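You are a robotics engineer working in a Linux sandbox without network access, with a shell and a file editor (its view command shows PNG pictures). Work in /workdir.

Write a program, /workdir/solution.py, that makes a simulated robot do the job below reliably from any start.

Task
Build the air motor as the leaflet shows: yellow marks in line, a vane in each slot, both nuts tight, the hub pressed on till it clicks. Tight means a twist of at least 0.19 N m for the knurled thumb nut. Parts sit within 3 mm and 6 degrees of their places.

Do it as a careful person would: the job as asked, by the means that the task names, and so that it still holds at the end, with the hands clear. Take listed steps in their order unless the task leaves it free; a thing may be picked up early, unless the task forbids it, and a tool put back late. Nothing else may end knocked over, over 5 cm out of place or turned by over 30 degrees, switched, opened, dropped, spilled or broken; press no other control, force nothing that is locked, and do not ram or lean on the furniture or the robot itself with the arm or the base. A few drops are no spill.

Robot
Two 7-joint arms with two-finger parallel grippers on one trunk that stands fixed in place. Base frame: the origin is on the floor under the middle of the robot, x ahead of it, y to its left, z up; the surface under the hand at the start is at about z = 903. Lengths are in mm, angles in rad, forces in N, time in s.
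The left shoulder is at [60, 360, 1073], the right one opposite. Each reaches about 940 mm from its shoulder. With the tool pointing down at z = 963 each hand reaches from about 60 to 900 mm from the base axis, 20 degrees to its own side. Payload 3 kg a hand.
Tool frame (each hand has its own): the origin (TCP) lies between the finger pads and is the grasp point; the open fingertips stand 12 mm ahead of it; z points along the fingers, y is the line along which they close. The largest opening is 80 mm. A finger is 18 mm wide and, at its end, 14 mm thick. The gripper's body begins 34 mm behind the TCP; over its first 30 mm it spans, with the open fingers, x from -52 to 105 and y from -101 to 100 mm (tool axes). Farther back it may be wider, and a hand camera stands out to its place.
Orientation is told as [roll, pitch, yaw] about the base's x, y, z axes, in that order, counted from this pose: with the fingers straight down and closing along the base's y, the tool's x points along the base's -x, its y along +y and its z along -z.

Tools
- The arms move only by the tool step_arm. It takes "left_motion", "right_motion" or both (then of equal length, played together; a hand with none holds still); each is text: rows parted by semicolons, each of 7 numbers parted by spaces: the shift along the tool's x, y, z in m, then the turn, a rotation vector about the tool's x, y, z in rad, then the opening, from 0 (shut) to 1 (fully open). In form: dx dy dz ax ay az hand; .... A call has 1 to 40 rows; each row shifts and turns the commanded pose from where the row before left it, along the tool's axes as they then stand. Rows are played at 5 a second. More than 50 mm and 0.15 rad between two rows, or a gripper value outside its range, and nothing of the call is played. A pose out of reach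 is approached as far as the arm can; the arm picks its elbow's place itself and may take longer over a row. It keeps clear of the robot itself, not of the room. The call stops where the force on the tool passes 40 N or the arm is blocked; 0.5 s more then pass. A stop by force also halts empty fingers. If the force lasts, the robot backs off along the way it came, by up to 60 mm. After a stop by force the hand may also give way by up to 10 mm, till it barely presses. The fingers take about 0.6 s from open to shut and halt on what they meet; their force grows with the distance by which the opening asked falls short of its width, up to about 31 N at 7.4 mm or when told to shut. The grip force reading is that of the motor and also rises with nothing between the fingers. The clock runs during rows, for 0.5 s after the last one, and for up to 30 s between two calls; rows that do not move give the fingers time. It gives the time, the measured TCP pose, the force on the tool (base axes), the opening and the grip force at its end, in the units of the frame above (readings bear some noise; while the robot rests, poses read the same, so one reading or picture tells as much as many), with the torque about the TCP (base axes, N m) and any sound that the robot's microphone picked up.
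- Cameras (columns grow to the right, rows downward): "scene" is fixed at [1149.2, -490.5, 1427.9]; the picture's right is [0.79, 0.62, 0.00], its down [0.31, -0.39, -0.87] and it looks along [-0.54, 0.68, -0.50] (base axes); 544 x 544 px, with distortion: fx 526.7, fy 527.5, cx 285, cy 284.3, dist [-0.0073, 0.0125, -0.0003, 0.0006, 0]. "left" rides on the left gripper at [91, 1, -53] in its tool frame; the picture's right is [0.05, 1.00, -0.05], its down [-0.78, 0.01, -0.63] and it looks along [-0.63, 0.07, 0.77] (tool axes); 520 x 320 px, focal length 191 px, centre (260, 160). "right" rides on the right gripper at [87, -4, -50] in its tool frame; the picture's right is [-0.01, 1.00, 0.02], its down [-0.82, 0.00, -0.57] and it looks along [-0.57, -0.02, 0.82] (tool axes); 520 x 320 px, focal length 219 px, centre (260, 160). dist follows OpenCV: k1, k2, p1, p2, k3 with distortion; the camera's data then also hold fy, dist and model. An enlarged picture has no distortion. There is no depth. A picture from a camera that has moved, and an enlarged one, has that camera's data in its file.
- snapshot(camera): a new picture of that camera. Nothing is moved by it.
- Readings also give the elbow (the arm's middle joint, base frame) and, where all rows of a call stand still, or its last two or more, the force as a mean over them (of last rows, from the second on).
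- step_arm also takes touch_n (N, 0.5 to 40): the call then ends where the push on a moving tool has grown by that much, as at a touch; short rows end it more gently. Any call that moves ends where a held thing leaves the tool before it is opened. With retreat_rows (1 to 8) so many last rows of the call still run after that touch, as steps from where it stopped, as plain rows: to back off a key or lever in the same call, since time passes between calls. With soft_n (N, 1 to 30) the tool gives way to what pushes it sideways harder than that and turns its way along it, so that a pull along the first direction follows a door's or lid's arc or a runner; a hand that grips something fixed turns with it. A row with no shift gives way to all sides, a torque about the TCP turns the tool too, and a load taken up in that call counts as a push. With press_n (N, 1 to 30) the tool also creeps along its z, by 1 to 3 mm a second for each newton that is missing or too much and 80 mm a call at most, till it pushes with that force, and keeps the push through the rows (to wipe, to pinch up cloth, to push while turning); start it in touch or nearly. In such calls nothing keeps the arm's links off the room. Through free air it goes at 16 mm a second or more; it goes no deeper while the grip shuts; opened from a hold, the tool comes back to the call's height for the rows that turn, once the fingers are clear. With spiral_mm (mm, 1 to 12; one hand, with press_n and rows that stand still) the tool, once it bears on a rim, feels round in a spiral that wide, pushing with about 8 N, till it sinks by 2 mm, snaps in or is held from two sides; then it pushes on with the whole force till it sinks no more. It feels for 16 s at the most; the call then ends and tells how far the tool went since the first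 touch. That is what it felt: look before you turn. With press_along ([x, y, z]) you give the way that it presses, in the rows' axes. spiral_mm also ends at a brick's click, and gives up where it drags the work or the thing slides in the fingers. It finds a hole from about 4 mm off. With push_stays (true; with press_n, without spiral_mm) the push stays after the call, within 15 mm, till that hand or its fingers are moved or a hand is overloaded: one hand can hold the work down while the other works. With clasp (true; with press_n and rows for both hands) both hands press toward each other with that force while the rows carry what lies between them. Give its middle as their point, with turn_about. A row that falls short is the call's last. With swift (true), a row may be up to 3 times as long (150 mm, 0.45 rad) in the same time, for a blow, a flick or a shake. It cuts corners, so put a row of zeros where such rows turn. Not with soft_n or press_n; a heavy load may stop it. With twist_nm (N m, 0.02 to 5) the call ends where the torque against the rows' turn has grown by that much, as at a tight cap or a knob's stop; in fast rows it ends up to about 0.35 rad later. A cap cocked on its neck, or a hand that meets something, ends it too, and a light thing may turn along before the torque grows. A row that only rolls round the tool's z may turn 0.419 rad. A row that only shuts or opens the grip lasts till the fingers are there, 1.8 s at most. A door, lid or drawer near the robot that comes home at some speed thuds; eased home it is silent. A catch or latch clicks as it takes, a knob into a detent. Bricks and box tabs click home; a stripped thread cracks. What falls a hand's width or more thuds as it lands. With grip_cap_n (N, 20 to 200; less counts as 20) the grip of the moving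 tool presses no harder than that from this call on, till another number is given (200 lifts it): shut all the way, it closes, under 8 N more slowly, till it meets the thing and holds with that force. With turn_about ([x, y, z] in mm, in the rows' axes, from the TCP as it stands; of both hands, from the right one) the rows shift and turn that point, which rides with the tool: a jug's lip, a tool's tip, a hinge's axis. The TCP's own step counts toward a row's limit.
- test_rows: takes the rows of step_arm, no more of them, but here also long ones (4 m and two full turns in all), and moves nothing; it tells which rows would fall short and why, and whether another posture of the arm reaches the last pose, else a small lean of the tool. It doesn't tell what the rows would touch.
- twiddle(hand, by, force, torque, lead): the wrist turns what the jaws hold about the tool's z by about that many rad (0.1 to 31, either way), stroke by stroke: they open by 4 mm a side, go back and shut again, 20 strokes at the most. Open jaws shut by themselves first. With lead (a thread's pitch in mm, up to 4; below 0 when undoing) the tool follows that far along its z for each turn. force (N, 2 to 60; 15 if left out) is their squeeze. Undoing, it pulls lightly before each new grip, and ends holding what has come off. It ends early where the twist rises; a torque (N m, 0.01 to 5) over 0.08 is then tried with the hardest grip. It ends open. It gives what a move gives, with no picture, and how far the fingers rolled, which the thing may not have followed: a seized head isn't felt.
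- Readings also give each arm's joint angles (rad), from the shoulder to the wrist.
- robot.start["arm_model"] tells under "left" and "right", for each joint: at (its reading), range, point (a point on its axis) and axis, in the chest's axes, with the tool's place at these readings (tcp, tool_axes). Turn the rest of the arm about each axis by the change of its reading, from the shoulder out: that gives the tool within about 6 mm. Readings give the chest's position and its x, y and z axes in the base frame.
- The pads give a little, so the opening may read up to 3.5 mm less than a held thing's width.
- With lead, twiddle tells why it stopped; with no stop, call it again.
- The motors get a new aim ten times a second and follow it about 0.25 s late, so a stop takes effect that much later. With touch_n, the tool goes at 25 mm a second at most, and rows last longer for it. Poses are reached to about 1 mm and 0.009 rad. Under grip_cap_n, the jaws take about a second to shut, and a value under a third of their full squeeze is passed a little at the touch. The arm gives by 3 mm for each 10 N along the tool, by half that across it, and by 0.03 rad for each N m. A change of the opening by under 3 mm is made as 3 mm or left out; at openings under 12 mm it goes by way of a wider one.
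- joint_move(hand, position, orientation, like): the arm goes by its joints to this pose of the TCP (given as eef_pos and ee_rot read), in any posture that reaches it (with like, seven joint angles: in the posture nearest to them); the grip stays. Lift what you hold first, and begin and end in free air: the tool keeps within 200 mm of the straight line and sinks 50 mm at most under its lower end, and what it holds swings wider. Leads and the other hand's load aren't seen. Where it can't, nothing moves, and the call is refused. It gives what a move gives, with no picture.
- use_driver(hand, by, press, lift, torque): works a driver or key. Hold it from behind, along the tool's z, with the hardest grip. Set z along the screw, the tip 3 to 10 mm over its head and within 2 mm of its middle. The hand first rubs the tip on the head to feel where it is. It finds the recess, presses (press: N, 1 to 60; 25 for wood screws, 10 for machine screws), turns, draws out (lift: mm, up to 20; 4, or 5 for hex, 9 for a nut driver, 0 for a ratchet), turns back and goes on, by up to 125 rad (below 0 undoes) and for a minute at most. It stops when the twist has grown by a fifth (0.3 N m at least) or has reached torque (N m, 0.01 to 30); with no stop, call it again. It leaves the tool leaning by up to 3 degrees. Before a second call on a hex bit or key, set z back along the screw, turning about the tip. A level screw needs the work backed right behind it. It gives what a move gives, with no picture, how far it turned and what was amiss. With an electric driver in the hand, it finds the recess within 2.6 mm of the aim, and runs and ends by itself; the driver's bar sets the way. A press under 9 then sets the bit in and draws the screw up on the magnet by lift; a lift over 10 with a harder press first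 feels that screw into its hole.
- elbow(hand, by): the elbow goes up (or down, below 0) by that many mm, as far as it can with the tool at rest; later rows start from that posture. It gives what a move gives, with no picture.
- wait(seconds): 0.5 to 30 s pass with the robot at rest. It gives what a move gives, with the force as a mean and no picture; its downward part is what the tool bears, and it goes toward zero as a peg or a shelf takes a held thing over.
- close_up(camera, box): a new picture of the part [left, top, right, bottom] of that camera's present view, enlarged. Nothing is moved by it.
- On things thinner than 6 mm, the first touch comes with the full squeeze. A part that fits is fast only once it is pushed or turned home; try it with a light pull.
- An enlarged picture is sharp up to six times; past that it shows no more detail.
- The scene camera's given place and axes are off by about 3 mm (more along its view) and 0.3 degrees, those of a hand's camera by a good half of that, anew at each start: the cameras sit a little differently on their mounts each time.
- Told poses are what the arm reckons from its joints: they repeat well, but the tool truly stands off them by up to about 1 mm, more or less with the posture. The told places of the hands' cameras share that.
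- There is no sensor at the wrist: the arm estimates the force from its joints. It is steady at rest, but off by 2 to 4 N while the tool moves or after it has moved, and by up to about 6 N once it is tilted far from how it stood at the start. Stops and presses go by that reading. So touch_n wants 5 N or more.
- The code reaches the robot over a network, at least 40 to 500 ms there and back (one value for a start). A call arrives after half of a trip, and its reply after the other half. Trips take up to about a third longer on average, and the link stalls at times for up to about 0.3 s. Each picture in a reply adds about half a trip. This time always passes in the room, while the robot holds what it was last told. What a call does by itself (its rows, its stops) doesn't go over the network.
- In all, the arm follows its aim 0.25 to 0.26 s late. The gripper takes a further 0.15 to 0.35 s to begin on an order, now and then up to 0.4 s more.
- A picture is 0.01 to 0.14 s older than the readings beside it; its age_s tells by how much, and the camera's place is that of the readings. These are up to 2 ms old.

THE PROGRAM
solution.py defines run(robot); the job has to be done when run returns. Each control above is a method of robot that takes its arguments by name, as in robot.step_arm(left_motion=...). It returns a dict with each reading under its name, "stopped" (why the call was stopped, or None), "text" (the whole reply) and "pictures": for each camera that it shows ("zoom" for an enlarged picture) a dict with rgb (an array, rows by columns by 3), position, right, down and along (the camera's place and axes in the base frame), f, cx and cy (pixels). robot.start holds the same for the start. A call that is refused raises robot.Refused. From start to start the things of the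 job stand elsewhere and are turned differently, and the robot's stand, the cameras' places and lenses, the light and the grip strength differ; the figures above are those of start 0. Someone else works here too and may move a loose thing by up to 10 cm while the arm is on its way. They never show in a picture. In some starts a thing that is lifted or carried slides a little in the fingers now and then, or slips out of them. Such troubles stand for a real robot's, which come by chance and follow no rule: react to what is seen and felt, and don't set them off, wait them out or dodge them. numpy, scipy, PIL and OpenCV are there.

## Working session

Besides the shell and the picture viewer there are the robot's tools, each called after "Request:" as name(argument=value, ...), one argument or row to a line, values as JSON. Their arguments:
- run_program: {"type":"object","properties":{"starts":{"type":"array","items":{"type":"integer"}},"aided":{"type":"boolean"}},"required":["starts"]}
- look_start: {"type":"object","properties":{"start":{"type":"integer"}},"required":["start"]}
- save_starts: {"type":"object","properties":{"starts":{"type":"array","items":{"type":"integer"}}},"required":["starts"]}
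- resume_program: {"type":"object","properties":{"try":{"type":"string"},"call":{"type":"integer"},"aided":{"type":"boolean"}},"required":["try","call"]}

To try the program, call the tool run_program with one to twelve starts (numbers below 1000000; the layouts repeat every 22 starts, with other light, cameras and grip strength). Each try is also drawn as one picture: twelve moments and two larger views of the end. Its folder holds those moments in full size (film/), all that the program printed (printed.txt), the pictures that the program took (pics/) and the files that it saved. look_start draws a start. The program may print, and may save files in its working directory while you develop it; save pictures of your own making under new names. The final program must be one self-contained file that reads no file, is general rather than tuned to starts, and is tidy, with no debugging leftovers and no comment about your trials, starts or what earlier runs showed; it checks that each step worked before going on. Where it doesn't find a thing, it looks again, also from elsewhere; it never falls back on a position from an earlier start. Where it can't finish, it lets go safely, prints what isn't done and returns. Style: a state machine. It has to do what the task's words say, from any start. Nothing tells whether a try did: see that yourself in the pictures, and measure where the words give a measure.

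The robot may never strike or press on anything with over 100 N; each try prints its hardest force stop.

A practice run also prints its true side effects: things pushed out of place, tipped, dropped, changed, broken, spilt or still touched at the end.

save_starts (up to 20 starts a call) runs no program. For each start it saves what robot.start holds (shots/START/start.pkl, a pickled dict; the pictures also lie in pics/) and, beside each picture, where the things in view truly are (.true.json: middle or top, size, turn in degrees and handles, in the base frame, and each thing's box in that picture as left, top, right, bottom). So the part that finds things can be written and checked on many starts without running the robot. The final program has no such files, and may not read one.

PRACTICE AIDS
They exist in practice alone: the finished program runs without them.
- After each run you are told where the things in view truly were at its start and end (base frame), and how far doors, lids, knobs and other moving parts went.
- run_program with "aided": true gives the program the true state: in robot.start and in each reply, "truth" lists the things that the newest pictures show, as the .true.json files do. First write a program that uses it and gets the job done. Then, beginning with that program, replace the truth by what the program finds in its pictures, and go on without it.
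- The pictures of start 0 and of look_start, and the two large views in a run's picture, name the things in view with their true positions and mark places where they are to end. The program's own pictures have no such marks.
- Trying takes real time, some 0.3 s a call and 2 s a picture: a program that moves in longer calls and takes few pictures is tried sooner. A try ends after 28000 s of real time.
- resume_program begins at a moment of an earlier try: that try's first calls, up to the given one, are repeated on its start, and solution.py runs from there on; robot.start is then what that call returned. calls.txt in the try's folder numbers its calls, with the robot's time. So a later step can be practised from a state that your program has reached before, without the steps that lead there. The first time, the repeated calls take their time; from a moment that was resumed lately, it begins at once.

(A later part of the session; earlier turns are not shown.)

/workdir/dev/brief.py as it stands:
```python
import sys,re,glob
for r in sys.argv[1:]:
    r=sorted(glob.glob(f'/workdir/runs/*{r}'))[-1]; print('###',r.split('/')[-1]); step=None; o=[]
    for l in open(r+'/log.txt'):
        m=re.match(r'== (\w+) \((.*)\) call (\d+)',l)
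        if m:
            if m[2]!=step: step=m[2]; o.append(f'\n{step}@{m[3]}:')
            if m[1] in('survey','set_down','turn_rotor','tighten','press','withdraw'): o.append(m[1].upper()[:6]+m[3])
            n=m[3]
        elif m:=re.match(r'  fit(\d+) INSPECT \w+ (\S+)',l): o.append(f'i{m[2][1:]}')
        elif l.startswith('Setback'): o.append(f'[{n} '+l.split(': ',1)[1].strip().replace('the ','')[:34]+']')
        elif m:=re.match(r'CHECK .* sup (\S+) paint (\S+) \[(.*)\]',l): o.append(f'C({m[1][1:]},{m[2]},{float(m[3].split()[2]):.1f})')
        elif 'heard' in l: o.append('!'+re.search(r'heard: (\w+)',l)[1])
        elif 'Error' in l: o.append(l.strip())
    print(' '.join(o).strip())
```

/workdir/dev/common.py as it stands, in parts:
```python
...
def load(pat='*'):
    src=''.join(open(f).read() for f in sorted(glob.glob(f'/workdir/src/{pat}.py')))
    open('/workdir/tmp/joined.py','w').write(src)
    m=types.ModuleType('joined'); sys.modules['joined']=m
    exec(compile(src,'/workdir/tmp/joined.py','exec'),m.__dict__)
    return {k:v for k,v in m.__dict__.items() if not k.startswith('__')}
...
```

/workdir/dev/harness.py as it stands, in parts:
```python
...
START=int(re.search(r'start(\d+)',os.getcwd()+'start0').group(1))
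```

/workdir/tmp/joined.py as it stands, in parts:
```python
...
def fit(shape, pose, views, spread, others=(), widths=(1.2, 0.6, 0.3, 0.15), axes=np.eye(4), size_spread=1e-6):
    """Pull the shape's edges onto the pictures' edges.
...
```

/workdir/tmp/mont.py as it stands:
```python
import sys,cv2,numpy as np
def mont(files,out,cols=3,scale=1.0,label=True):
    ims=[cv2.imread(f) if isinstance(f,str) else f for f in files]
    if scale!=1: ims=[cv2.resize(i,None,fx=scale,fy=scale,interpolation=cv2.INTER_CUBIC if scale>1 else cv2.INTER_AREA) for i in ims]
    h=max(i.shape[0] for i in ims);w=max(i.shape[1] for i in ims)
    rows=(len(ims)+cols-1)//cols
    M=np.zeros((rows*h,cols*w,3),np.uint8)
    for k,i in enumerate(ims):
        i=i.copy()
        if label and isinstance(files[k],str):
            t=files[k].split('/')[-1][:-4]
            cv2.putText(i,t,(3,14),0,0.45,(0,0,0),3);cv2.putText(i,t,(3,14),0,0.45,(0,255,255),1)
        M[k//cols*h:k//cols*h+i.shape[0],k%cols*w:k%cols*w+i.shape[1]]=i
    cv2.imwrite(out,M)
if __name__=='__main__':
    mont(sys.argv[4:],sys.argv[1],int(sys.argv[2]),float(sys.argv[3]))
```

```bash
cd /workdir
cat > dev/calls.sh <<'EOF'
#!/bin/bash
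# calls.sh run from to : log lines between calls
f=$(ls -d /workdir/runs/*$1 | tail -1)/log.txt
awk -v a=$2 -v b=$3 '/^  #/{n=substr($1,2)+0} /^==/{for(i=1;i<NF;i++) if($i=="call") n=$(i+1)+0} n>=a && n<=b' $f | sed -E 's/ T\[[^]]*\]//; s/ q\[[^]]*\]//; s/ +/ /g; s/ step / /; s/\{.touch_n.: /t{/; s/stopped in row/STOP/; s/\((left|right) hand\)//; s/ cpu [0-9]+//' | cut -c1-${4:-170}
EOF
chmod +x dev/calls.sh; dev/calls.sh 2228 60 112 | grep -v "^ #[789][0-9] "; dev/calls.sh 2240 64 71;  dev/calls.sh 2239 64 70
```

```text
 #61 112s l 20r p[ 588.4 -42.9 1015.1] F[ 0.8 -0.6 1. ] w79.9 g0 
 found bearing 1s 0.98 [652. -83. 916.] t0
 fit004 INSPECT bearing 0.98
== plan (lower bearing) call 62
 plan 2.2s right cost 0.84 grip 0.00 at[-0. 0. 14.88] z[ 0. 0. -1.] pick 0.06 z[ 0. -0. -1.] x[-0.76 -0.65 0. ]
== grasp (lower bearing) call 62
 #63 124s l 35r p[ 400. 449.5 1290. ] F[ 1.8 -1.5 2.1] w79.9 g0 
 #64 132s r 31r p[651.9 -83.2 962.8] F[-0.4 -0.6 -0.7] w38.9 g0 
 fit005 grasp ['bearing'] sup 0.94 d[-0.22 1.09 0.06] r[-0. 0.15 0.01] at[651.81 -82.03 916.45] tilt 0.2
 #66 135s r 15r t{8.0} p[651.6 -82.4 927.7] F[-1.9 0.7 1.5] w38.9 g0 
 left grasp 0.2
 #67 137s r 3r p[651.7 -82.2 927.6] F[-0.4 -0.1 1. ] w25.6 g33 
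 #68 139s r 7r p[651.4 -81.8 962.6] F[ 0.1 -1. -1.3] w25.6 g33 
 fit006 measure_held ['bearing'] sup 0.96 d[-0.21 0.05 0.15] r[-0.31 0.03 -0.07] at[652. -81.63 951.32] tilt 0.3
 fit007 measure_held ['bearing'] sup 0.96 d[-0.21 0.05 0.15] r[-0.31 0.03 -0.07] at[652. -81.63 951.32] tilt 0.3
 fit008 measure_held ['bearing'] sup 0.95 d[-0.04 -0.04 0.12] r[-0.26 -0.01 -0.06] at[652.04 -81.59 951.28] tilt 0.3
== carry (lower bearing) call 69
Setback in CARRY: the right arm was STOP 17 : the held thing left the tool; the commanded pose is now the measured one
== recover (lower bearing) call 70
== survey (lower bearing) call 72
 found cylinder 1s 0.02 [759. -26. 926.] t4
 found plate 4s 0.27 [ 616. -206. 915.] t5 | 0.26 [ 631. -119. 915.] t7 | 0.23 [639. -78. 913.] t8
 found bearing 6s 0.85 [665. -15. 915.] t10 | 0.62 [790. -58. 919.] t90 | 0.52 [ 612. -270. 916.] t78 | 0.50 [ 741. -172. 950.] t88 | 0.48 [ 637. -143. 916.] t77 | 0.46 [
 found hub 4s 0.64 [ 618. -308. 916.] t90 | 0.29 [ 608. -307. 926.] t7 | 0.10 [ 629. -304. 919.] t14 | 0.07 [ 608. -275. 920.] t4 | 0.05 [770. -34. 918.] t91 | 0.05 [756.
 found vane 2s 0.77 [ 615. -181. 925.] t0 | 0.68 [ 628. -124. 925.] t1 | 0.62 [ 601. -274. 924.] t1 | 0.53 [ 627. -248. 924.] t2 | 0.35 [762. -31. 924.] t3 | 0.29 [ 609. 
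 found rotor 25s 0.70 [786. -73. 944.] t0 | 0.25 [ 714. -143. 929.] t97 | 0.18 [ 711. -168. 925.] t82
 found nut 4s 0.67 [ 818. -173. 913.] t4 | 0.52 [727. -92. 913.] t29 | 0.36 [ 615. -267. 914.] t101 | 0.34 [ 623. -225. 914.] t101 | 0.33 [ 631. -184. 916.] t94 | 0.26 [6
== inspect (lower bearing) call 90
 found bearing 1s 0.96 [664. -16. 917.] t0
 fit009 INSPECT bearing 0.96
== plan (lower bearing) call 94
 plan 0.9s right cost 0.81 grip 0.00 at[-0. 0. 14.88] z[ 0. 0. -1.] pick 0.05 z[-0.01 0. -1. ] x[ 0.94 0.34 -0. ]
== grasp (lower bearing) call 94
 fit010 grasp ['bearing'] sup 0.94 d[-0.13 0.02 -0.02] r[ 0.07 -0.23 -0.01] at[664.14 -16.15 916.6 ] tilt 0.2
 left grasp 0.3
 fit011 measure_held ['bearing'] sup 0.88 d[-0.14 0.04 -0.16] r[-0.54 0.21 0.03] at[663.5 -15.52 951.58] tilt 0.1
 fit012 measure_held ['bearing'] sup 0.89 d[0.26 0.03 0.77] r[-0.54 0.44 0.03] at[663.88 -15.37 951.85] tilt 0.3
 fit013 measure_held ['bearing'] sup 0.89 d[ 0.18 -0.62 0.55] r[-0.33 0.33 0.02] at[663.75 -15.44 951.76] tilt 0.3
== carry (lower bearing) call 100
 #101 220s r 22r p[ 731.6 -224.8 963. ] F[-0.2 -0.3 -0.4] w25.9 g33 
 fit014 measure_held ['bearing'] sup 0.92 d[ 0.1 -0.04 -0.12] r[ 0.15 -0.23 0.02] at[ 731.34 -224.78 951.57] tilt 0.3
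 fit015 measure_held ['bearing'] sup 0.92 d[ 0.1 -0.04 -0.12] r[ 0.15 -0.23 0.02] at[ 731.34 -224.78 951.57] tilt 0.3
== insert (lower bearing) call 102
 fit016 sight_motor ['base'] sup 0.69 d[-0.01 -0.21 -0.25] r[-0. 0. 0.15] at[ 731.8 -225.12 953.83] tilt 0.0
 #104 222s r 3r p[ 731.3 -224.6 960.2] F[ 0.2 -1. -1.3] w25.9 g33 
 #105 223s r 5r t{8.0} p[ 731.7 -224.8 956.5] F[-0.3 0.7 1.1] w25.9 g33 STOP 5 : touch
 #106 225s r 5r t{8.0} p[ 732.3 -224.5 954.5] F[0.2 0.4 0.1] w25.9 g33 STOP 5 : touch
 #107 226s r 4r t{8.0} p[ 731.9 -224.7 954.5] F[-0.8 0.4 0.5] w25.9 g33 STOP 4 : touch
 left insert 4.8
 #108 244s r 6r {'press_n': 10, 'press_along': [0.0, 0.01, 1.0], 'spiral_mm': 3} p[ 730.3 -223.4 951.1] F[-1.5 -5.5 8. ] w25.6 g33 the right tool went since the first tou
 #109 246s r 2r p[ 730.5 -223.4 951.1] F[-0.1 -2.5 -0.9] w33.8 g0 
 #110 248s r 8r p[ 730.2 -221.3 990.5] F[ 0.9 -1.3 -2.1] w33.8 g0 
 #111 249s r 2r p[ 730.4 -223.5 996.4] F[ 0.2 -0.1 -1.4] w33.8 g0 
== press (lower bearing) call 111
 #112 251s r 8r p[ 731.4 -225.2 984.1] F[-0.4 -2. 1.1] w15.8 g0 
 fit017 sight_motor ['base'] sup 0.71 d[-0. 0.14 -0.3 ] r[-0. 0. 0.03] at[ 731.8 -224.97 953.53] tilt 0.0
 #64 131s l 1r p[ 400.4 450.1 1290. ] F[-0.8 0.2 0.9] w80.0 g0 
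 #65 138s r 30r p[627.9 -61. 968.8] F[-2. 0.4 -0.7] w40.0 g0 
 fit005 grasp ['bearing'] sup 0.94 d[-0.69 0.22 -0.11] r[-0.03 0.03 0. ] at[626.68 -61.16 922.12] tilt 0.3
 #67 142s r 15r t{8.0} p[627.1 -61.8 933.2] F[-0.4 0.8 -1.2] w40.0 g0 
 left grasp -0.1
 #68 143s r 3r p[627. -61.6 933.2] F[-0.5 0.7 -1.5] w25.9 g34 
 #69 145s r 7r p[627. -61.5 968.7] F[ 0.9 0.4 -1.6] w25.9 g34 
 fit006 measure_held ['bearing'] sup 0.93 d[-0.31 0.01 0.18] r[-0.47 0.71 0.12] at[627.24 -61.01 957.33] tilt 1.2
 fit007 measure_held ['bearing'] sup 0.93 d[-0.31 0.01 0.18] r[-0.47 0.71 0.12] at[627.24 -61.01 957.33] tilt 1.2
 fit008 measure_held ['bearing'] sup 0.93 d[-0.28 -0.42 0.23] r[-0.67 0.66 0.12] at[627.22 -61.01 957.34] tilt 1.1
== carry (lower bearing) call 70
 #71 150s r 13r p[ 726.7 -196. 970.2] F[-0.7 1.1 0.5] w0.0 g26 STOP 13 : the held thing left the tool; the commanded pose is now the measured one
Setback in CARRY: the right arm was STOP 13 : the held thing left the tool; the commanded pose is now the measured one
== recover (lower bearing) call 71
 #64 132s r 34r p[654.3 -26.3 975.5] F[ 1.4 1.9 -0.7] w38.6 g0 
 fit005 grasp ['bearing'] sup 0.90 d[ 0.79 -0.04 0.3 ] r[0.19 0.04 0.01] at[656.01 -26.09 929.54] tilt 0.5
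 #66 136s r 14r t{8.0} p[655.3 -25.6 939.8] F[1.5 1.6 0.5] w38.6 g0 
 left grasp -0.9
 #67 137s r 3r p[655.2 -25.6 940. ] F[1. 1.5 1.9] w25.5 g39 
 #68 139s r 7r p[655.1 -26.2 975.3] F[ 1.6 1.4 -0.1] w25.5 g39 
 fit006 measure_held ['bearing'] sup 0.91 d[ 0.65 0.03 -0.61] r[-0.13 -0. 0.01] at[655.74 -25.47 964.84] tilt 0.2
 fit007 measure_held ['bearing'] sup 0.92 d[-0.4 0.02 -0.7 ] r[-0.1 0.08 0.02] at[655.63 -25.57 964.93] tilt 0.1
 fit008 measure_held ['bearing'] sup 0.91 d[ 0.09 0.89 -0.19] r[0.06 0.49 0.02] at[655.48 -25.73 965.07] tilt 0.0
== carry (lower bearing) call 69
 #70 142s r 13r p[ 702.9 -82. 1036.7] F[1.4 1.2 0. ] w0.0 g30 STOP 6 : the held thing left the tool; the commanded pose is now the measured one
Setback in CARRY: the right arm was STOP 6 : the held thing left the tool; the commanded pose is now the measured one
== recover (lower bearing) call 70
```

```bash
cd /workdir && python3 dev/brief.py 2230 2234 2237 2243 | grep -E "###|\[|SURV|TIGH|hub"; dev/calls.sh 2227 135 160 200 | grep -E "plan|left|found|measure"; dev/calls.sh 2222 230 262 | grep -v "^==" 
```

```text
### 028_start2230
lower bearing@0: SURVEY15 i.98 PRESS76 C(.88,1.00,-0.2) 
nut 1@283: i.89 TIGHTE301 C(.64,0.96,0.1) 
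nut 2@363: i.95 SET_DO377 i.84 TIGHTE400 C(.62,0.96,0.0) 
hub@441: i.80 SET_DO453 i.86 PRESS472 !snap C(.59,0.93,-0.3) 
### 028_start2234
lower bearing@0: SURVEY15 i.97 PRESS77 C(.85,1.00,-0.3) 
vane 3@198: i.91 TURN_R202 [214 right arm was stopped in row 7 (ri] SURVEY217 i.93 C(.59,0.80,0.0) 
nut 1@336: i.93 [340 fingers missed part] i.97 TIGHTE364 C(.57,0.99,2.1) TIGHTE433 C(.64,0.96,-0.3) 
nut 2@462: i.86 [466 right arm was stopped in row 7 (ri] SURVEY473 i.77 [503 right arm was stopped in row 3 (ri] SURVEY506 i.97 SET_DO537 i.12 TIGHTE563 C(.61,0.98,-0.4) 
hub@604: i.82 SET_DO616 i.85 [623 right arm was stopped in row 6 (ri] SURVEY630 i.87 SET_DO660 i.88 PRESS678 !snap C(.60,0.99,-0.5) 
### 028_start2237
lower bearing@0: SURVEY15 i.98 PRESS76 C(.86,1.00,-0.1) 
nut 1@285: i.75 TIGHTE303 C(.56,0.97,-0.3) 
nut 2@362: i.72 TIGHTE381 C(.65,0.96,0.2) TIGHTE450 C(.60,0.96,0.4) 
hub@488: i.54 i.56 i.00 i.53 i.59 SET_DO516 i.81 SET_DO531 i.84 PRESS549 !snap [549 right arm was stopped in row 2 (ri] C(.44,1.00,-0.5) 
### 028_start2243
lower bearing@0: SURVEY15 i.98 PRESS78 C(.73,1.00,-0.3) 
vane 4@205: i.10 SURVEY209 i.96 TURN_R231 [237 left arm was stopped in row 7 (lef] SURVEY244 i.93 C(.58,0.86,0.3) 
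nut 1@340: i.71 TIGHTE358 C(.54,0.95,0.2) 
nut 2@408: i.41 i.72 TIGHTE430 C(.58,0.97,0.1) 
hub@489: i.79 SET_DO503 i.85 SET_DO518 i.88 PRESS537 !snap C(.71,1.00,-0.5) 
== plan (cylinder) call 135
 plan 0.7s None
 plan 0.2s None
 plan 0.2s None
 plan 0.2s None
 plan 0.2s None
 plan 0.2s right cost 8.05 grip 3.00 at[33.71 1.38 38.2 ] z[ 0. 0.79 -0.61] pick 1.58 z[ 0.55 0.09 -0.83] x[-0.82 -0.13 -0.56]
 plan 0.2s right cost 8.27 grip 3.00 at[33.71 1.38 38.2 ] z[ 0. 0.79 -0.61] pick 1.58 z[ 0.55 0.09 -0.83] x[-0.82 -0.13 -0.56]
 left grasp -0.3
 fit028 measure_held ['cylinder'] sup 0.95 d[ 0.15 0.01 -0.34] r[0.37 0.03 0.46] at[901.42 -58.56 960.09] tilt 18.1
 fit029 measure_held ['cylinder'] sup 0.95 d[0.12 0.02 0.78] r[ 0.32 -0.14 0.42] at[901.4 -58.55 960.16] tilt 17.9
 fit030 measure_held ['cylinder'] sup 0.95 d[0.02 0.14 0.53] r[ 0.11 -0.14 0.3 ] at[901.41 -58.57 960.14] tilt 18.0
 fit031 measure_held ['cylinder'] sup 0.96 d[ 0.17 -0.05 -0.12] r[ 0. -0.05 -0.12] at[ 652.9 -378.41 956.4 ] tilt 90.1
 fit032 measure_held ['cylinder'] sup 0.96 d[ 0.17 -0.05 -0.12] r[ 0. -0.05 -0.12] at[ 652.9 -378.41 956.4 ] tilt 90.1
 left lay_down 0.6
 found cylinder 3s 0.80 [ 649. -390. 937.] t90
== plan (cylinder) call 150
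 plan 0.2s None
 plan 0.1s None
 plan 0.1s None
 plan 0.1s None
 plan 0.1s None
 plan 0.3s right cost 4.48 grip 2.15 at[ -0. -17.47 18.94] z[ 0. 1. -0.] pick 0.13 z[ 0. 0. -1.] x[ 0.99 -0.13 0. ]
 plan 0.2s right cost 4.43 grip 2.15 at[ -0. -17.47 18.94] z[ 0. 1. -0.] pick 0.13 z[ 0. 0. -1.] x[ 0.99 -0.13 0. ]
 left grasp -0.5
 fit035 measure_held ['cylinder'] sup 0.92 d[-0.26 -0.08 0.12] r[0.38 0.08 0.07] at[ 649.05 -389.13 971.78] tilt 90.1
 fit036 measure_held ['cylinder'] sup 0.93 d[ 0.93 -0.08 0.12] r[0.38 0.08 0.07] at[ 649.04 -389.13 971.77] tilt 90.1
 fit037 measure_held ['cylinder'] sup 0.92 d[ 0.51 -0.08 0.08] r[0.12 0.04 0.09] at[ 649.04 -389.13 971.77] tilt 90.1
 fit038 measure_held ['cylinder'] sup 0.91 d[0.09 0.03 0.14] r[-0.03 0.12 -0.06] at[ 609.92 -443.14 956.73] tilt 90.0
 fit039 measure_held ['cylinder'] sup 0.91 d[0.09 0.03 0.14] r[-0.03 0.12 -0.06] at[ 609.92 -443.14 956.73] tilt 90.0
 left lay_down 0.6
 #231 646s l 15r t{8.0} p[615.5 26.1 956.1] F[-2. 1.3 2.3] w15.0 g0 
 left grasp -0.0
 #232 648s l 2r p[615.5 26.2 956.3] F[-1.1 1.8 1.9] w2.4 g43 
 #233 650s l 7r p[615.6 25.5 990.6] F[-0.3 1.4 0.9] w2.4 g44 
 fit071 measure_held ['vane'] sup 0.73 d[ 0.97 -0.09 0.06] r[-0.78 1.62 1.18] at[621.62 22.84 971.19] tilt 30.8
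 fit072 measure_held ['vane'] sup 0.07 d[0.12 0.25 0.07] r[ 1.09 -0.31 0.16] at[618.82 27.81 967.45] tilt 4.3
 fit073 measure_held ['vane'] sup 0.18 d[0.04 0.51 0.06] r[ 0.07 -0.28 0.22] at[620.31 28.32 967.77] tilt 10.6
 fit074 measure_held ['vane'] sup 0.90 d[1.35 0.48 0.45] r[-2.45 -0.85 2.77] at[621.35 30.07 967.3 ] tilt 18.7
 fit075 measure_held ['vane'] sup 0.04 d[0.01 0.03 0.01] r[0.21 0.01 0. ] at[617.41 27.1 967.08] tilt 0.2
 #235 657s l 20r p[ 724.1 27.9 1062.3] F[-1.5 0.2 2.3] w2.4 g43 
 fit076 measure_held ['vane'] sup 0.88 d[ 0.18 0.12 -0.15] r[-0.12 -0.56 -1.28] at[ 720.14 27.32 1041.1 ] tilt 15.5
 fit077 measure_held ['vane'] sup 0.83 d[ 0.34 0.18 -0.2 ] r[ 0.83 -0.27 -1.11] at[ 720.36 27.28 1038.82] tilt 0.8
 #237 660s l 7r p[ 719. 26.9 1068.2] F[-1.8 2.5 0.9] w2.4 g43 
 fit078 measure_held ['vane'] sup 0.79 d[ 0.2 0.07 -0.08] r[ 0.93 -0.79 0.36] at[ 719.82 26.43 1044.46] tilt 20.9
 fit079 measure_held ['vane'] sup 0.85 d[ 0.1 -0.09 -0.06] r[-0.1 -0.83 -0.08] at[ 720.71 26.33 1046.53] tilt 1.0
 fit080 sight_rotor ['rotor'] sup 0.86 d[-0.47 -0.13 0.23] r[ 0.03 -0.03 0.22] at[705.98 27.37 974.46] tilt 0.0
 #240 664s l 3r p[ 719.1 27.4 1065.7] F[-1.4 2.5 1.7] w2.4 g43 
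 #241 670s l 26r t{8.0} p[ 718.9 27.2 1023.5] F[-1.8 1.4 2. ] w2.4 g43 STOP 21 : touch
 #242 672s l 14r t{8.0} p[ 718.7 27.3 1023.4] F[-1. 1.5 1.1] w2.4 g43 STOP 5 : touch
 left insert 20.5
 #243 690s l 6r {'press_n': 10, 'press_along': [0.36, 0.04, 0.93], 'spiral_mm': 3} p[ 716.5 27. 1021.3] F[-4. 4.2 8.6] w2.4 g44 the left tool went since the first touch: 
 #244 691s l 8r t{8.0} p[ 716.7 26.9 1021.4] F[-2. 2.4 2.7] w2.4 g43 STOP 4 : touch
 #245 694s l 13r t{8.0} p[ 716.5 27.5 1021.3] F[-0.2 1.7 1.9] w2.4 g43 STOP 5 : touch
 left insert 18.4
Setback in INSERT: the part did not go in
 #246 696s l 6r p[ 716.6 28.2 1056.3] F[-0.1 1.2 0.8] w2.4 g43 
 #247 700s l 13r p[659.6 203.6 976.4] F[-1.8 1.8 1.9] w2.4 g43 
 fit081 measure_held ['vane'] sup 0.58 d[-0. -0.12 -0.01] r[ 2.95 -1.3 -0.97] at[652.08 203.14 962.39] tilt 27.3
 fit082 measure_held ['vane'] sup 0.73 d[ 0.1 -0.35 -0. ] r[ 2.29 -0.51 -0.57] at[661.33 202.75 954.56] tilt 1.9
 #249 704s l 9r t{8.0} p[660.7 201.1 956.5] F[-1.5 1.5 4. ] w2.4 g43 
 left lay_down 1.8
 #250 706s l 2r p[660.1 201.8 954.6] F[-1.7 2. 1.3] w13.3 g0 
 #251 708s l 8r p[660.6 201.7 999.6] F[-0.4 2.4 0.2] w13.3 g0 
 #252 712s l 9r p[ 686.3 121.2 1031.6] F[0.2 0.9 1.7] w79.9 g0 
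 #254 716s l 11r p[ 740.4 229.1 1031.3] F[0.1 1.4 1.3] w79.9 g0 
 found vane 1s 0.92 [651. 200. 921.] t90
 fit083 INSPECT vane 0.92
 plan 1.0s None
 plan 0.3s left cost 4.14 grip 0.00 at[ 9.7 0. 35.03] z[-0.92 0. -0.38] pick 0.71 z[-0.38 -0.02 -0.92] x[ 0.92 0.02 -0.38]
 plan 0.2s left cost 4.15 grip 0.00 at[ 9.7 0. 35.03] z[-0.92 0. -0.38] pick 0.71 z[-0.38 -0.02 -0.92] x[ 0.92 0.02 -0.38]
 plan 0.2s left cost 4.67 grip 0.00 at[ 9.3 0. 35.85] z[-0.87 0. -0.5 ] pick 1.73 z[-0.5 -0.02 -0.87] x[ 0.87 0.01 -0.5 ]
 #256 727s l 25r p[668.5 200.4 965.8] F[ 0.5 -0.4 0.6] w15.3 g0 
 fit084 grasp ['vane'] sup 0.84 d[ 0.14 0.34 -0.05] r[ 0.1 -0.01 0.09] at[651.38 200.61 920.77] tilt 89.9
 #258 732s l 15r t{8.0} p[669.1 200.6 930.8] F[0.5 0.1 0.6] w15.3 g0 
 left grasp 0.3
 #259 734s l 2r p[669.1 200.6 930.9] F[0.5 0. 0.6] w2.7 g43 
 #260 737s l 7r p[668.9 201.1 965.1] F[-0.2 -0.3 -1.6] w2.7 g43 
 fit085 measure_held ['vane'] sup 0.19 d[0.06 0.02 0.03] r[-0.13 -0.3 0.02] at[654.82 201.19 956.95] tilt 58.2
 fit086 measure_held ['vane'] sup 0.26 d[0.62 0.03 0.23] r[0.07 0.47 0.1 ] at[651.68 200.61 955.25] tilt 89.5
 fit087 measure_held ['vane'] sup 0.25 d[0.3 0.3 0.08] r[0.2 0.37 0.7 ] at[650.92 200.81 955.08] tilt 89.5
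Setback in GRASP: the part sits badly between the fingers
 #262 740s l 6r p[ 668.5 201. 1000.2] F[-0.3 0. -1.1] w2.7 g42 
```

```bash
cd /workdir && python3 tmp/mont.py tmp/m.png 3 0.8 runs/028_start2222/fits/{074,076,077,079,082,086}.jpg; python3 - <<'EOF'
import pickle,numpy as np
for n in range(0,22,2):
    p=pickle.load(open(f'/workdir/shots/{n}/start.pkl','rb'))['pictures']['scene']; print(n,np.round(p['position']),round(p['f']),p['rgb'].shape[:2],end=' | ')
EOF
```

```text
0 [1149. -490. 1428.] 527 (544, 544) | 2 [  62. -574. 1338.] 568 (544, 544) | 4 [ 290. 1093. 1246.] 688 (544, 544) | 6 [1298. -798. 1451.] 550 (544, 544) | 8 [ -76. 1089. 1554.] 735 (544, 544) | 10 [1314.  777. 1361.] 481 (544, 544) | 12 [ 259.  903. 1449.] 622 (544, 544) | 14 [-306. 1257. 1571.] 735 (544, 544) | 16 [1568. 1061. 1477.] 721 (544, 544) | 18 [  28. -635. 1453.] 549 (544, 544) | 20 [1290. 1039. 1248.] 482 (544, 544) | 
```

View /workdir/tmp/m.png

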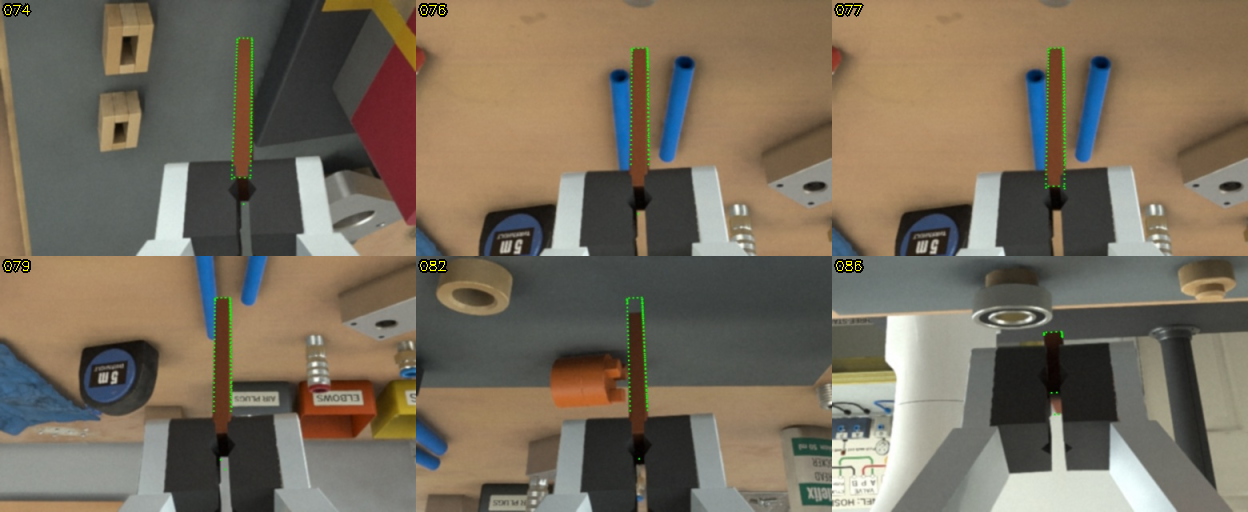

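```bash
cd /workdir
cat > tmp/t.py <<'EOF'
import re,glob,numpy as np
np.set_printoptions(precision=1,suppress=True)
for r in sorted(glob.glob('/workdir/runs/0[12]*/log.txt')):
    L=open(r).read().split('\n'); st=None; grp=[]; n=0; out=[]
    for l in L+['']:
        m=re.match(r'== (\w+)',l)
        f=re.match(r"  fit(\d+) measure_held \['(\w+)'\] sup (\S+) d\[(.*?)\] r\[(.*?)\] at\[(.*?)\] tilt (\S+)",l)
        if f: grp.append(f); continue
        if grp and st=='carry' and len(grp)==2:
            n+=1; a,b=grp; v=lambda s:np.array(s.split(),float)
            if float(a[3])>float(b[3])+0.04 or np.abs(v(b[4])).max()>1.2 or np.abs(v(b[5])).max()>3:
                out.append(f"  {a[1]} {a[2]} sup {a[3]}/{b[3]} dpos{v(a[6])-v(b[6])} tilt {a[7]}/{b[7]} d{v(b[4])} r{v(b[5])}")
        grp=[]
        if m: st=m[1]
    if out: print(r.split('/')[3],n); print('\n'.join(out))
EOF
python3 tmp/t.py; grep -h "left the tool" runs/028*/log.txt runs/024*/log.txt | grep -c "#"
```

```text
016_start1 9
  057 vane sup 0.96/0.91 dpos[ 1.9 -0.5  4.8] tilt 8.1/1.3 d[ 0.2 -0.1  0.2] r[ 0.2 -1.1  0.3]
016_start15 5
  028 cylinder sup 0.87/0.87 dpos[ 0.1  0.  -0.4] tilt 1.3/1.0 d[-0.8 -0.1  2.6] r[ 1.1 -0.1  0. ]
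  047 vane sup 0.95/0.87 dpos[ 3.6 -0.8 -3. ] tilt 5.3/0.9 d[-0.4 -0.1  0.3] r[0.3 0.6 1.1]
016_start21 3
  028 cylinder sup 0.90/0.38 dpos[-0.8 -1.  -4.6] tilt 0.2/2.0 d[0.8 0.9 1.1] r[ 2.  -0.7  0.5]
020_start2206 14
  127 nut sup 0.80/0.75 dpos[ 3.2 -0.8 -5.9] tilt 7.7/22.6 d[-0.5 -0.   0.2] r[ 0.2 -2.4  0.1]
020_start2209 8
  039 cylinder sup 0.91/0.92 dpos[-0.1 -0.1  0.4] tilt 4.8/4.2 d[-0.8  0.  -0.5] r[-0.4 -4.1 -0.2]
  046 cylinder sup 0.82/0.83 dpos[ 0.  -0.1 -0.1] tilt 3.7/3.7 d[0.2 0.8 2.1] r[-3.9  0.1  0.1]
024_start2200 16
  039 rotor sup 0.76/0.75 dpos[-0.3 -0.  -1.1] tilt 23.9/23.6 d[0.8 0.  1.8] r[ 1.3  4.4 -0.2]
  046 rotor sup 0.81/0.79 dpos[ 0.1 -0.  -0. ] tilt 23.4/23.4 d[-0.   0.1  2.4] r[-1.5 -5.4 -0.3]
  065 cylinder sup 0.88/0.83 dpos[ 0.  -0.1 -0.1] tilt 3.9/3.9 d[0.1 0.6 2.2] r[-4.   0.1  0.2]
024_start2202 11
  079 vane sup 0.96/0.86 dpos[ 1.3 -0.3 -1.2] tilt 1.3/0.3 d[0.  0.  0.1] r[-0.1 -0.  -0.7]
024_start2209 11
  037 cylinder sup 0.88/0.31 dpos[ 0.  -1.9 -5.5] tilt 0.7/2.0 d[1.9 0.4 0.6] r[ 1.7 -1.2  0.8]
024_start2211 20
  106 plate sup 0.92/0.92 dpos[0. 0. 0.] tilt 0.8/0.8 d[ 1.2  0.6 -0.9] r[0.6 0.7 0.5]
  133 nut sup 0.75/0.75 dpos[0. 0. 0.] tilt 1.4/1.4 d[ 1.4  0.9 -0.7] r[ 1.4  0.2 -0. ]
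  152 nut sup 0.43/0.37 dpos[ 1.1 -0.1  2.2] tilt 7.8/20.5 d[ 0.5  0.5 -0.1] r[-3.4 -0.1  1.1]
028_start2222 15
  076 vane sup 0.88/0.83 dpos[-0.2  0.   2.3] tilt 15.5/0.8 d[ 0.3  0.2 -0.2] r[ 0.8 -0.3 -1.1]
028_start2223 12
  030 cylinder sup 0.91/0.27 dpos[-0.1 -0.3 -6.6] tilt 0.2/1.8 d[-0.4 -0.1  0.3] r[ 0.6 -1.7  0.3]
028_start2234 17
  039 cylinder sup 0.91/0.53 dpos[-0.8 -0.2 -4.4] tilt 1.5/2.8 d[-0.4  0.5  0.6] r[ 2.3 -1.1  0.8]
  051 vane sup 0.98/0.92 dpos[ 1.2  0.  -1.1] tilt 1.1/0.9 d[-0.  -0.   0.1] r[ 0.7 -0.2  0. ]
  153 nut sup 0.79/0.72 dpos[-0.3  0.2 -1.3] tilt 18.9/19.8 d[-0.5 -0.   0.4] r[-0.2  0.2 -0.1]
  160 nut sup 0.80/0.73 dpos[ 1.4  1.1 -0.8] tilt 3.3/3.0 d[ 1.6 -0.3  1.9] r[ 0.8 -3.  -0.1]
028_start2237 14
  020 rotor sup 0.73/0.67 dpos[-0.5  0.1 -0.6] tilt 0.7/0.3 d[0.1 0.2 0.1] r[-0.1  0.4 -0.9]
20
```

```bash
cd /workdir && for a in "2234 340 346" "2234 466 472" "2234 497 504" "2234 623 629" "2223 392 399" "2239 367 372" "2239 376 382" "2239 405 412" "2243 237 243" "2234 208 215"; do echo "# $a"; dev/calls.sh $a 135 | grep -E "plan .*cost| g[2-4][0-9]|t\{|left g" | tail -5; done
```

```text
# 2234 340 346
 plan 0.7s right cost 4.70 grip 1.20 at[-0. 0. 23.6] z[ 0. 0. -1.] pick 3.45 z[ 0.58 -0.33 -0.74] x[ 0.5 -0.58 0.64]
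 #343 836s r 14r t{8.0} p[ 559.8 -403. 921.5] F[-1.5 -0.7 0.3] w36.1 g0 
 left grasp 0.3
 #344 838s r 3r p[ 559.7 -403.1 921.5] F[-2.1 -0.3 -1.1] w0.0 g28 
# 2234 466 472
 plan 0.3s right cost 0.04 grip 0.00 at[-0. 0. 14.21] z[ 0. 0. -1.] pick 0.03 z[ 0.01 -0.01 -1. ] x[-0.87 -0.49 -0. ]
 #469 1138s r 15r t{8.0} p[685.4 28.7 925.4] F[-3.4 0.8 0.7] w36.1 g0 
 left grasp -0.3
 #470 1139s r 3r p[685.4 28.7 925.5] F[-3.3 0.9 0.8] w21.6 g39 
 #471 1142s r 7r p[685.5 28.5 960.8] F[-2.8 0.2 0.4] w0.0 g31 STOP 7 : the held thing left the tool; the commanded pose is now the meas
# 2234 497 504
 #500 1206s r 14r t{8.0} p[685.9 28.6 924.8] F[-1. -1.8 -1.4] w35.6 g0 
 left grasp -0.6
 #501 1208s r 3r p[685.9 28.6 925.1] F[-1.7 -1.3 -0.7] w21.6 g39 
 #502 1210s r 7r p[686. 28.4 959.8] F[-1.8 1.2 -1.5] w21.6 g39 
 #504 1212s r 10r p[708.2 -12.2 996.3] F[-1. 0.6 1.6] w0.0 g30 STOP 3 : the held thing left the tool; the commanded pose is now the mea
# 2234 623 629
 plan 0.4s right cost 3.37 grip 0.20 at[-5.16 0. 18.54] z[ 0.79 0. -0.61] pick 1.24 z[ 0.43 -0.43 -0.79] x[ 0.56 -0.56 0.61]
 #626 1531s r 15r t{8.0} p[ 631. -317.2 926.9] F[0.1 0.5 0. ] w33.8 g0 
 left grasp -0.6
 #627 1533s r 3r p[ 631. -317.3 926.9] F[0.2 0.6 0.1] w20.5 g39 
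 #628 1535s r 7r p[ 630.8 -317.6 959.8] F[-0.7 -0.7 -0.8] w0.0 g31 STOP 6 : the held thing left the tool; the commanded pose is now the
# 2223 392 399
 #395 984s r 14r t{8.0} p[ 588.3 -444.3 918.4] F[-2. -1.4 0.6] w35.0 g0 
 left grasp 0.1
 #396 985s r 3r p[ 588.2 -444.2 918.2] F[-1.9 -1.4 0.6] w21.3 g31 
 #397 988s r 7r p[ 588.2 -443.9 953.2] F[-1.5 -1.9 -0.4] w21.3 g31 
 #399 990s r 15r p[ 658.9 -360.5 992.7] F[-0.7 -1.8 0. ] w0.0 g24 STOP 6 : the held thing left the tool; the commanded pose is now the 
# 2239 367 372
 plan 0.3s right cost 0.12 grip 0.00 at[-0. 0. 14.27] z[ 0. 0. -1.] pick 0.06 z[ 0.02 -0.01 -1. ] x[ 0.75 -0.66 0.02]
 #370 903s r 14r t{8.0} p[ 615.8 -149. 941.8] F[ 0.6 -0.8 0.7] w36.4 g0 STOP 14 : touch
 #371 904s r 6r t{8.0} p[ 615.4 -149.2 941.6] F[ 0.2 0.8 -0.6] w36.4 g0 STOP 4 : touch
 left grasp 7.9
# 2239 376 382
 plan 0.5s right cost 2.56 grip 0.40 at[-6.74 0. 15.45] z[ 0.79 0. -0.61] pick 0.19 z[ 0.06 0.13 -0.99] x[-1. 0.02 -0.06]
 #379 929s r 15r t{8.0} p[ 848.7 -325.6 927.8] F[ 0.6 2.6 -1.3] w36.4 g0 
 left grasp -0.1
 #380 930s r 3r p[ 848.8 -325.7 928. ] F[ 0.8 1.8 -1.9] w21.6 g39 
 #381 931s r 7r p[ 848.9 -325.7 952.3] F[ 0.8 1.3 -0.1] w0.0 g27 STOP 5 : the held thing left the tool; the commanded pose is now the m
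# 2239 405 412
 #408 986s r 15r t{8.0} p[ 848.3 -323.5 932.9] F[-0.5 1.6 -0.4] w36.1 g0 
 left grasp 0.1
 #409 988s r 3r p[ 848.4 -323.4 933. ] F[-0.4 1.7 -0.5] w21.0 g39 
 #410 990s r 7r p[ 848. -323.6 968. ] F[ 0.3 0.9 -1.8] w21.0 g39 
 #412 992s r 16r p[ 831.1 -258.9 992.6] F[0.5 2.3 0.3] w0.0 g30 STOP 5 : the held thing left the tool; the commanded pose is now the me
# 2243 237 243
 plan 0.2s left cost 0.25 grip 0.00 at[ 3.39 0. 40.94] z[ 0. 0. -1.] pick 0.23 z[ 0. -0. -1.] x[-0.42 0.91 -0. ]
 #240 574s l 14r t{8.0} p[574.9 106. 943.6] F[1.8 1.7 1.8] w15.5 g0 
 left grasp -0.3
 #241 576s l 2r p[575. 106.1 943.6] F[2. 1.7 1.7] w3.0 g26 
# 2234 208 215
 #211 512s r 14r t{8.0} p[628.3 -82.7 954.5] F[-3.2 -0.8 0.4] w15.4 g0 
 left grasp -0.3
 #212 514s r 2r p[628.3 -82.6 954.5] F[-3.1 -0.8 0.4] w2.8 g40 
 #213 516s r 7r p[627.4 -82.7 989.7] F[-1.3 1. -2. ] w2.8 g39 
 #215 518s r 17r p[ 691.8 -108.3 1039.4] F[ 0.2 -0.1 -1.1] w0.0 g31 STOP 7 : the held thing left the tool; the commanded pose is now th
```

```bash
cd /workdir && ls && wc -l src/* && cat mk.sh
```

```text
__pycache__
dev
mk.sh
pics
runs
shots
solution.py
src
start0
tmp
  226 src/a_geometry.py
   86 src/b_parts.py
  174 src/c_vision.py
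  129 src/d_bench.py
  201 src/e_arm.py
  312 src/f_plan.py
  318 src/g_find.py
  509 src/h_states.py
 1955 total
#!/bin/bash
# mk.sh [python lines appended] : dev build with harness.  mk.sh final : clean build
cd /workdir
if [ "$1" = final ]; then cat src/*.py > solution.py; else
(echo 'import os; os.environ["OPENBLAS_NUM_THREADS"]="1"'; cat src/*.py dev/harness.py; echo 'cv2.setNumThreads(1)'; echo "$1") > solution.py; fi
python3 -m py_compile solution.py
```

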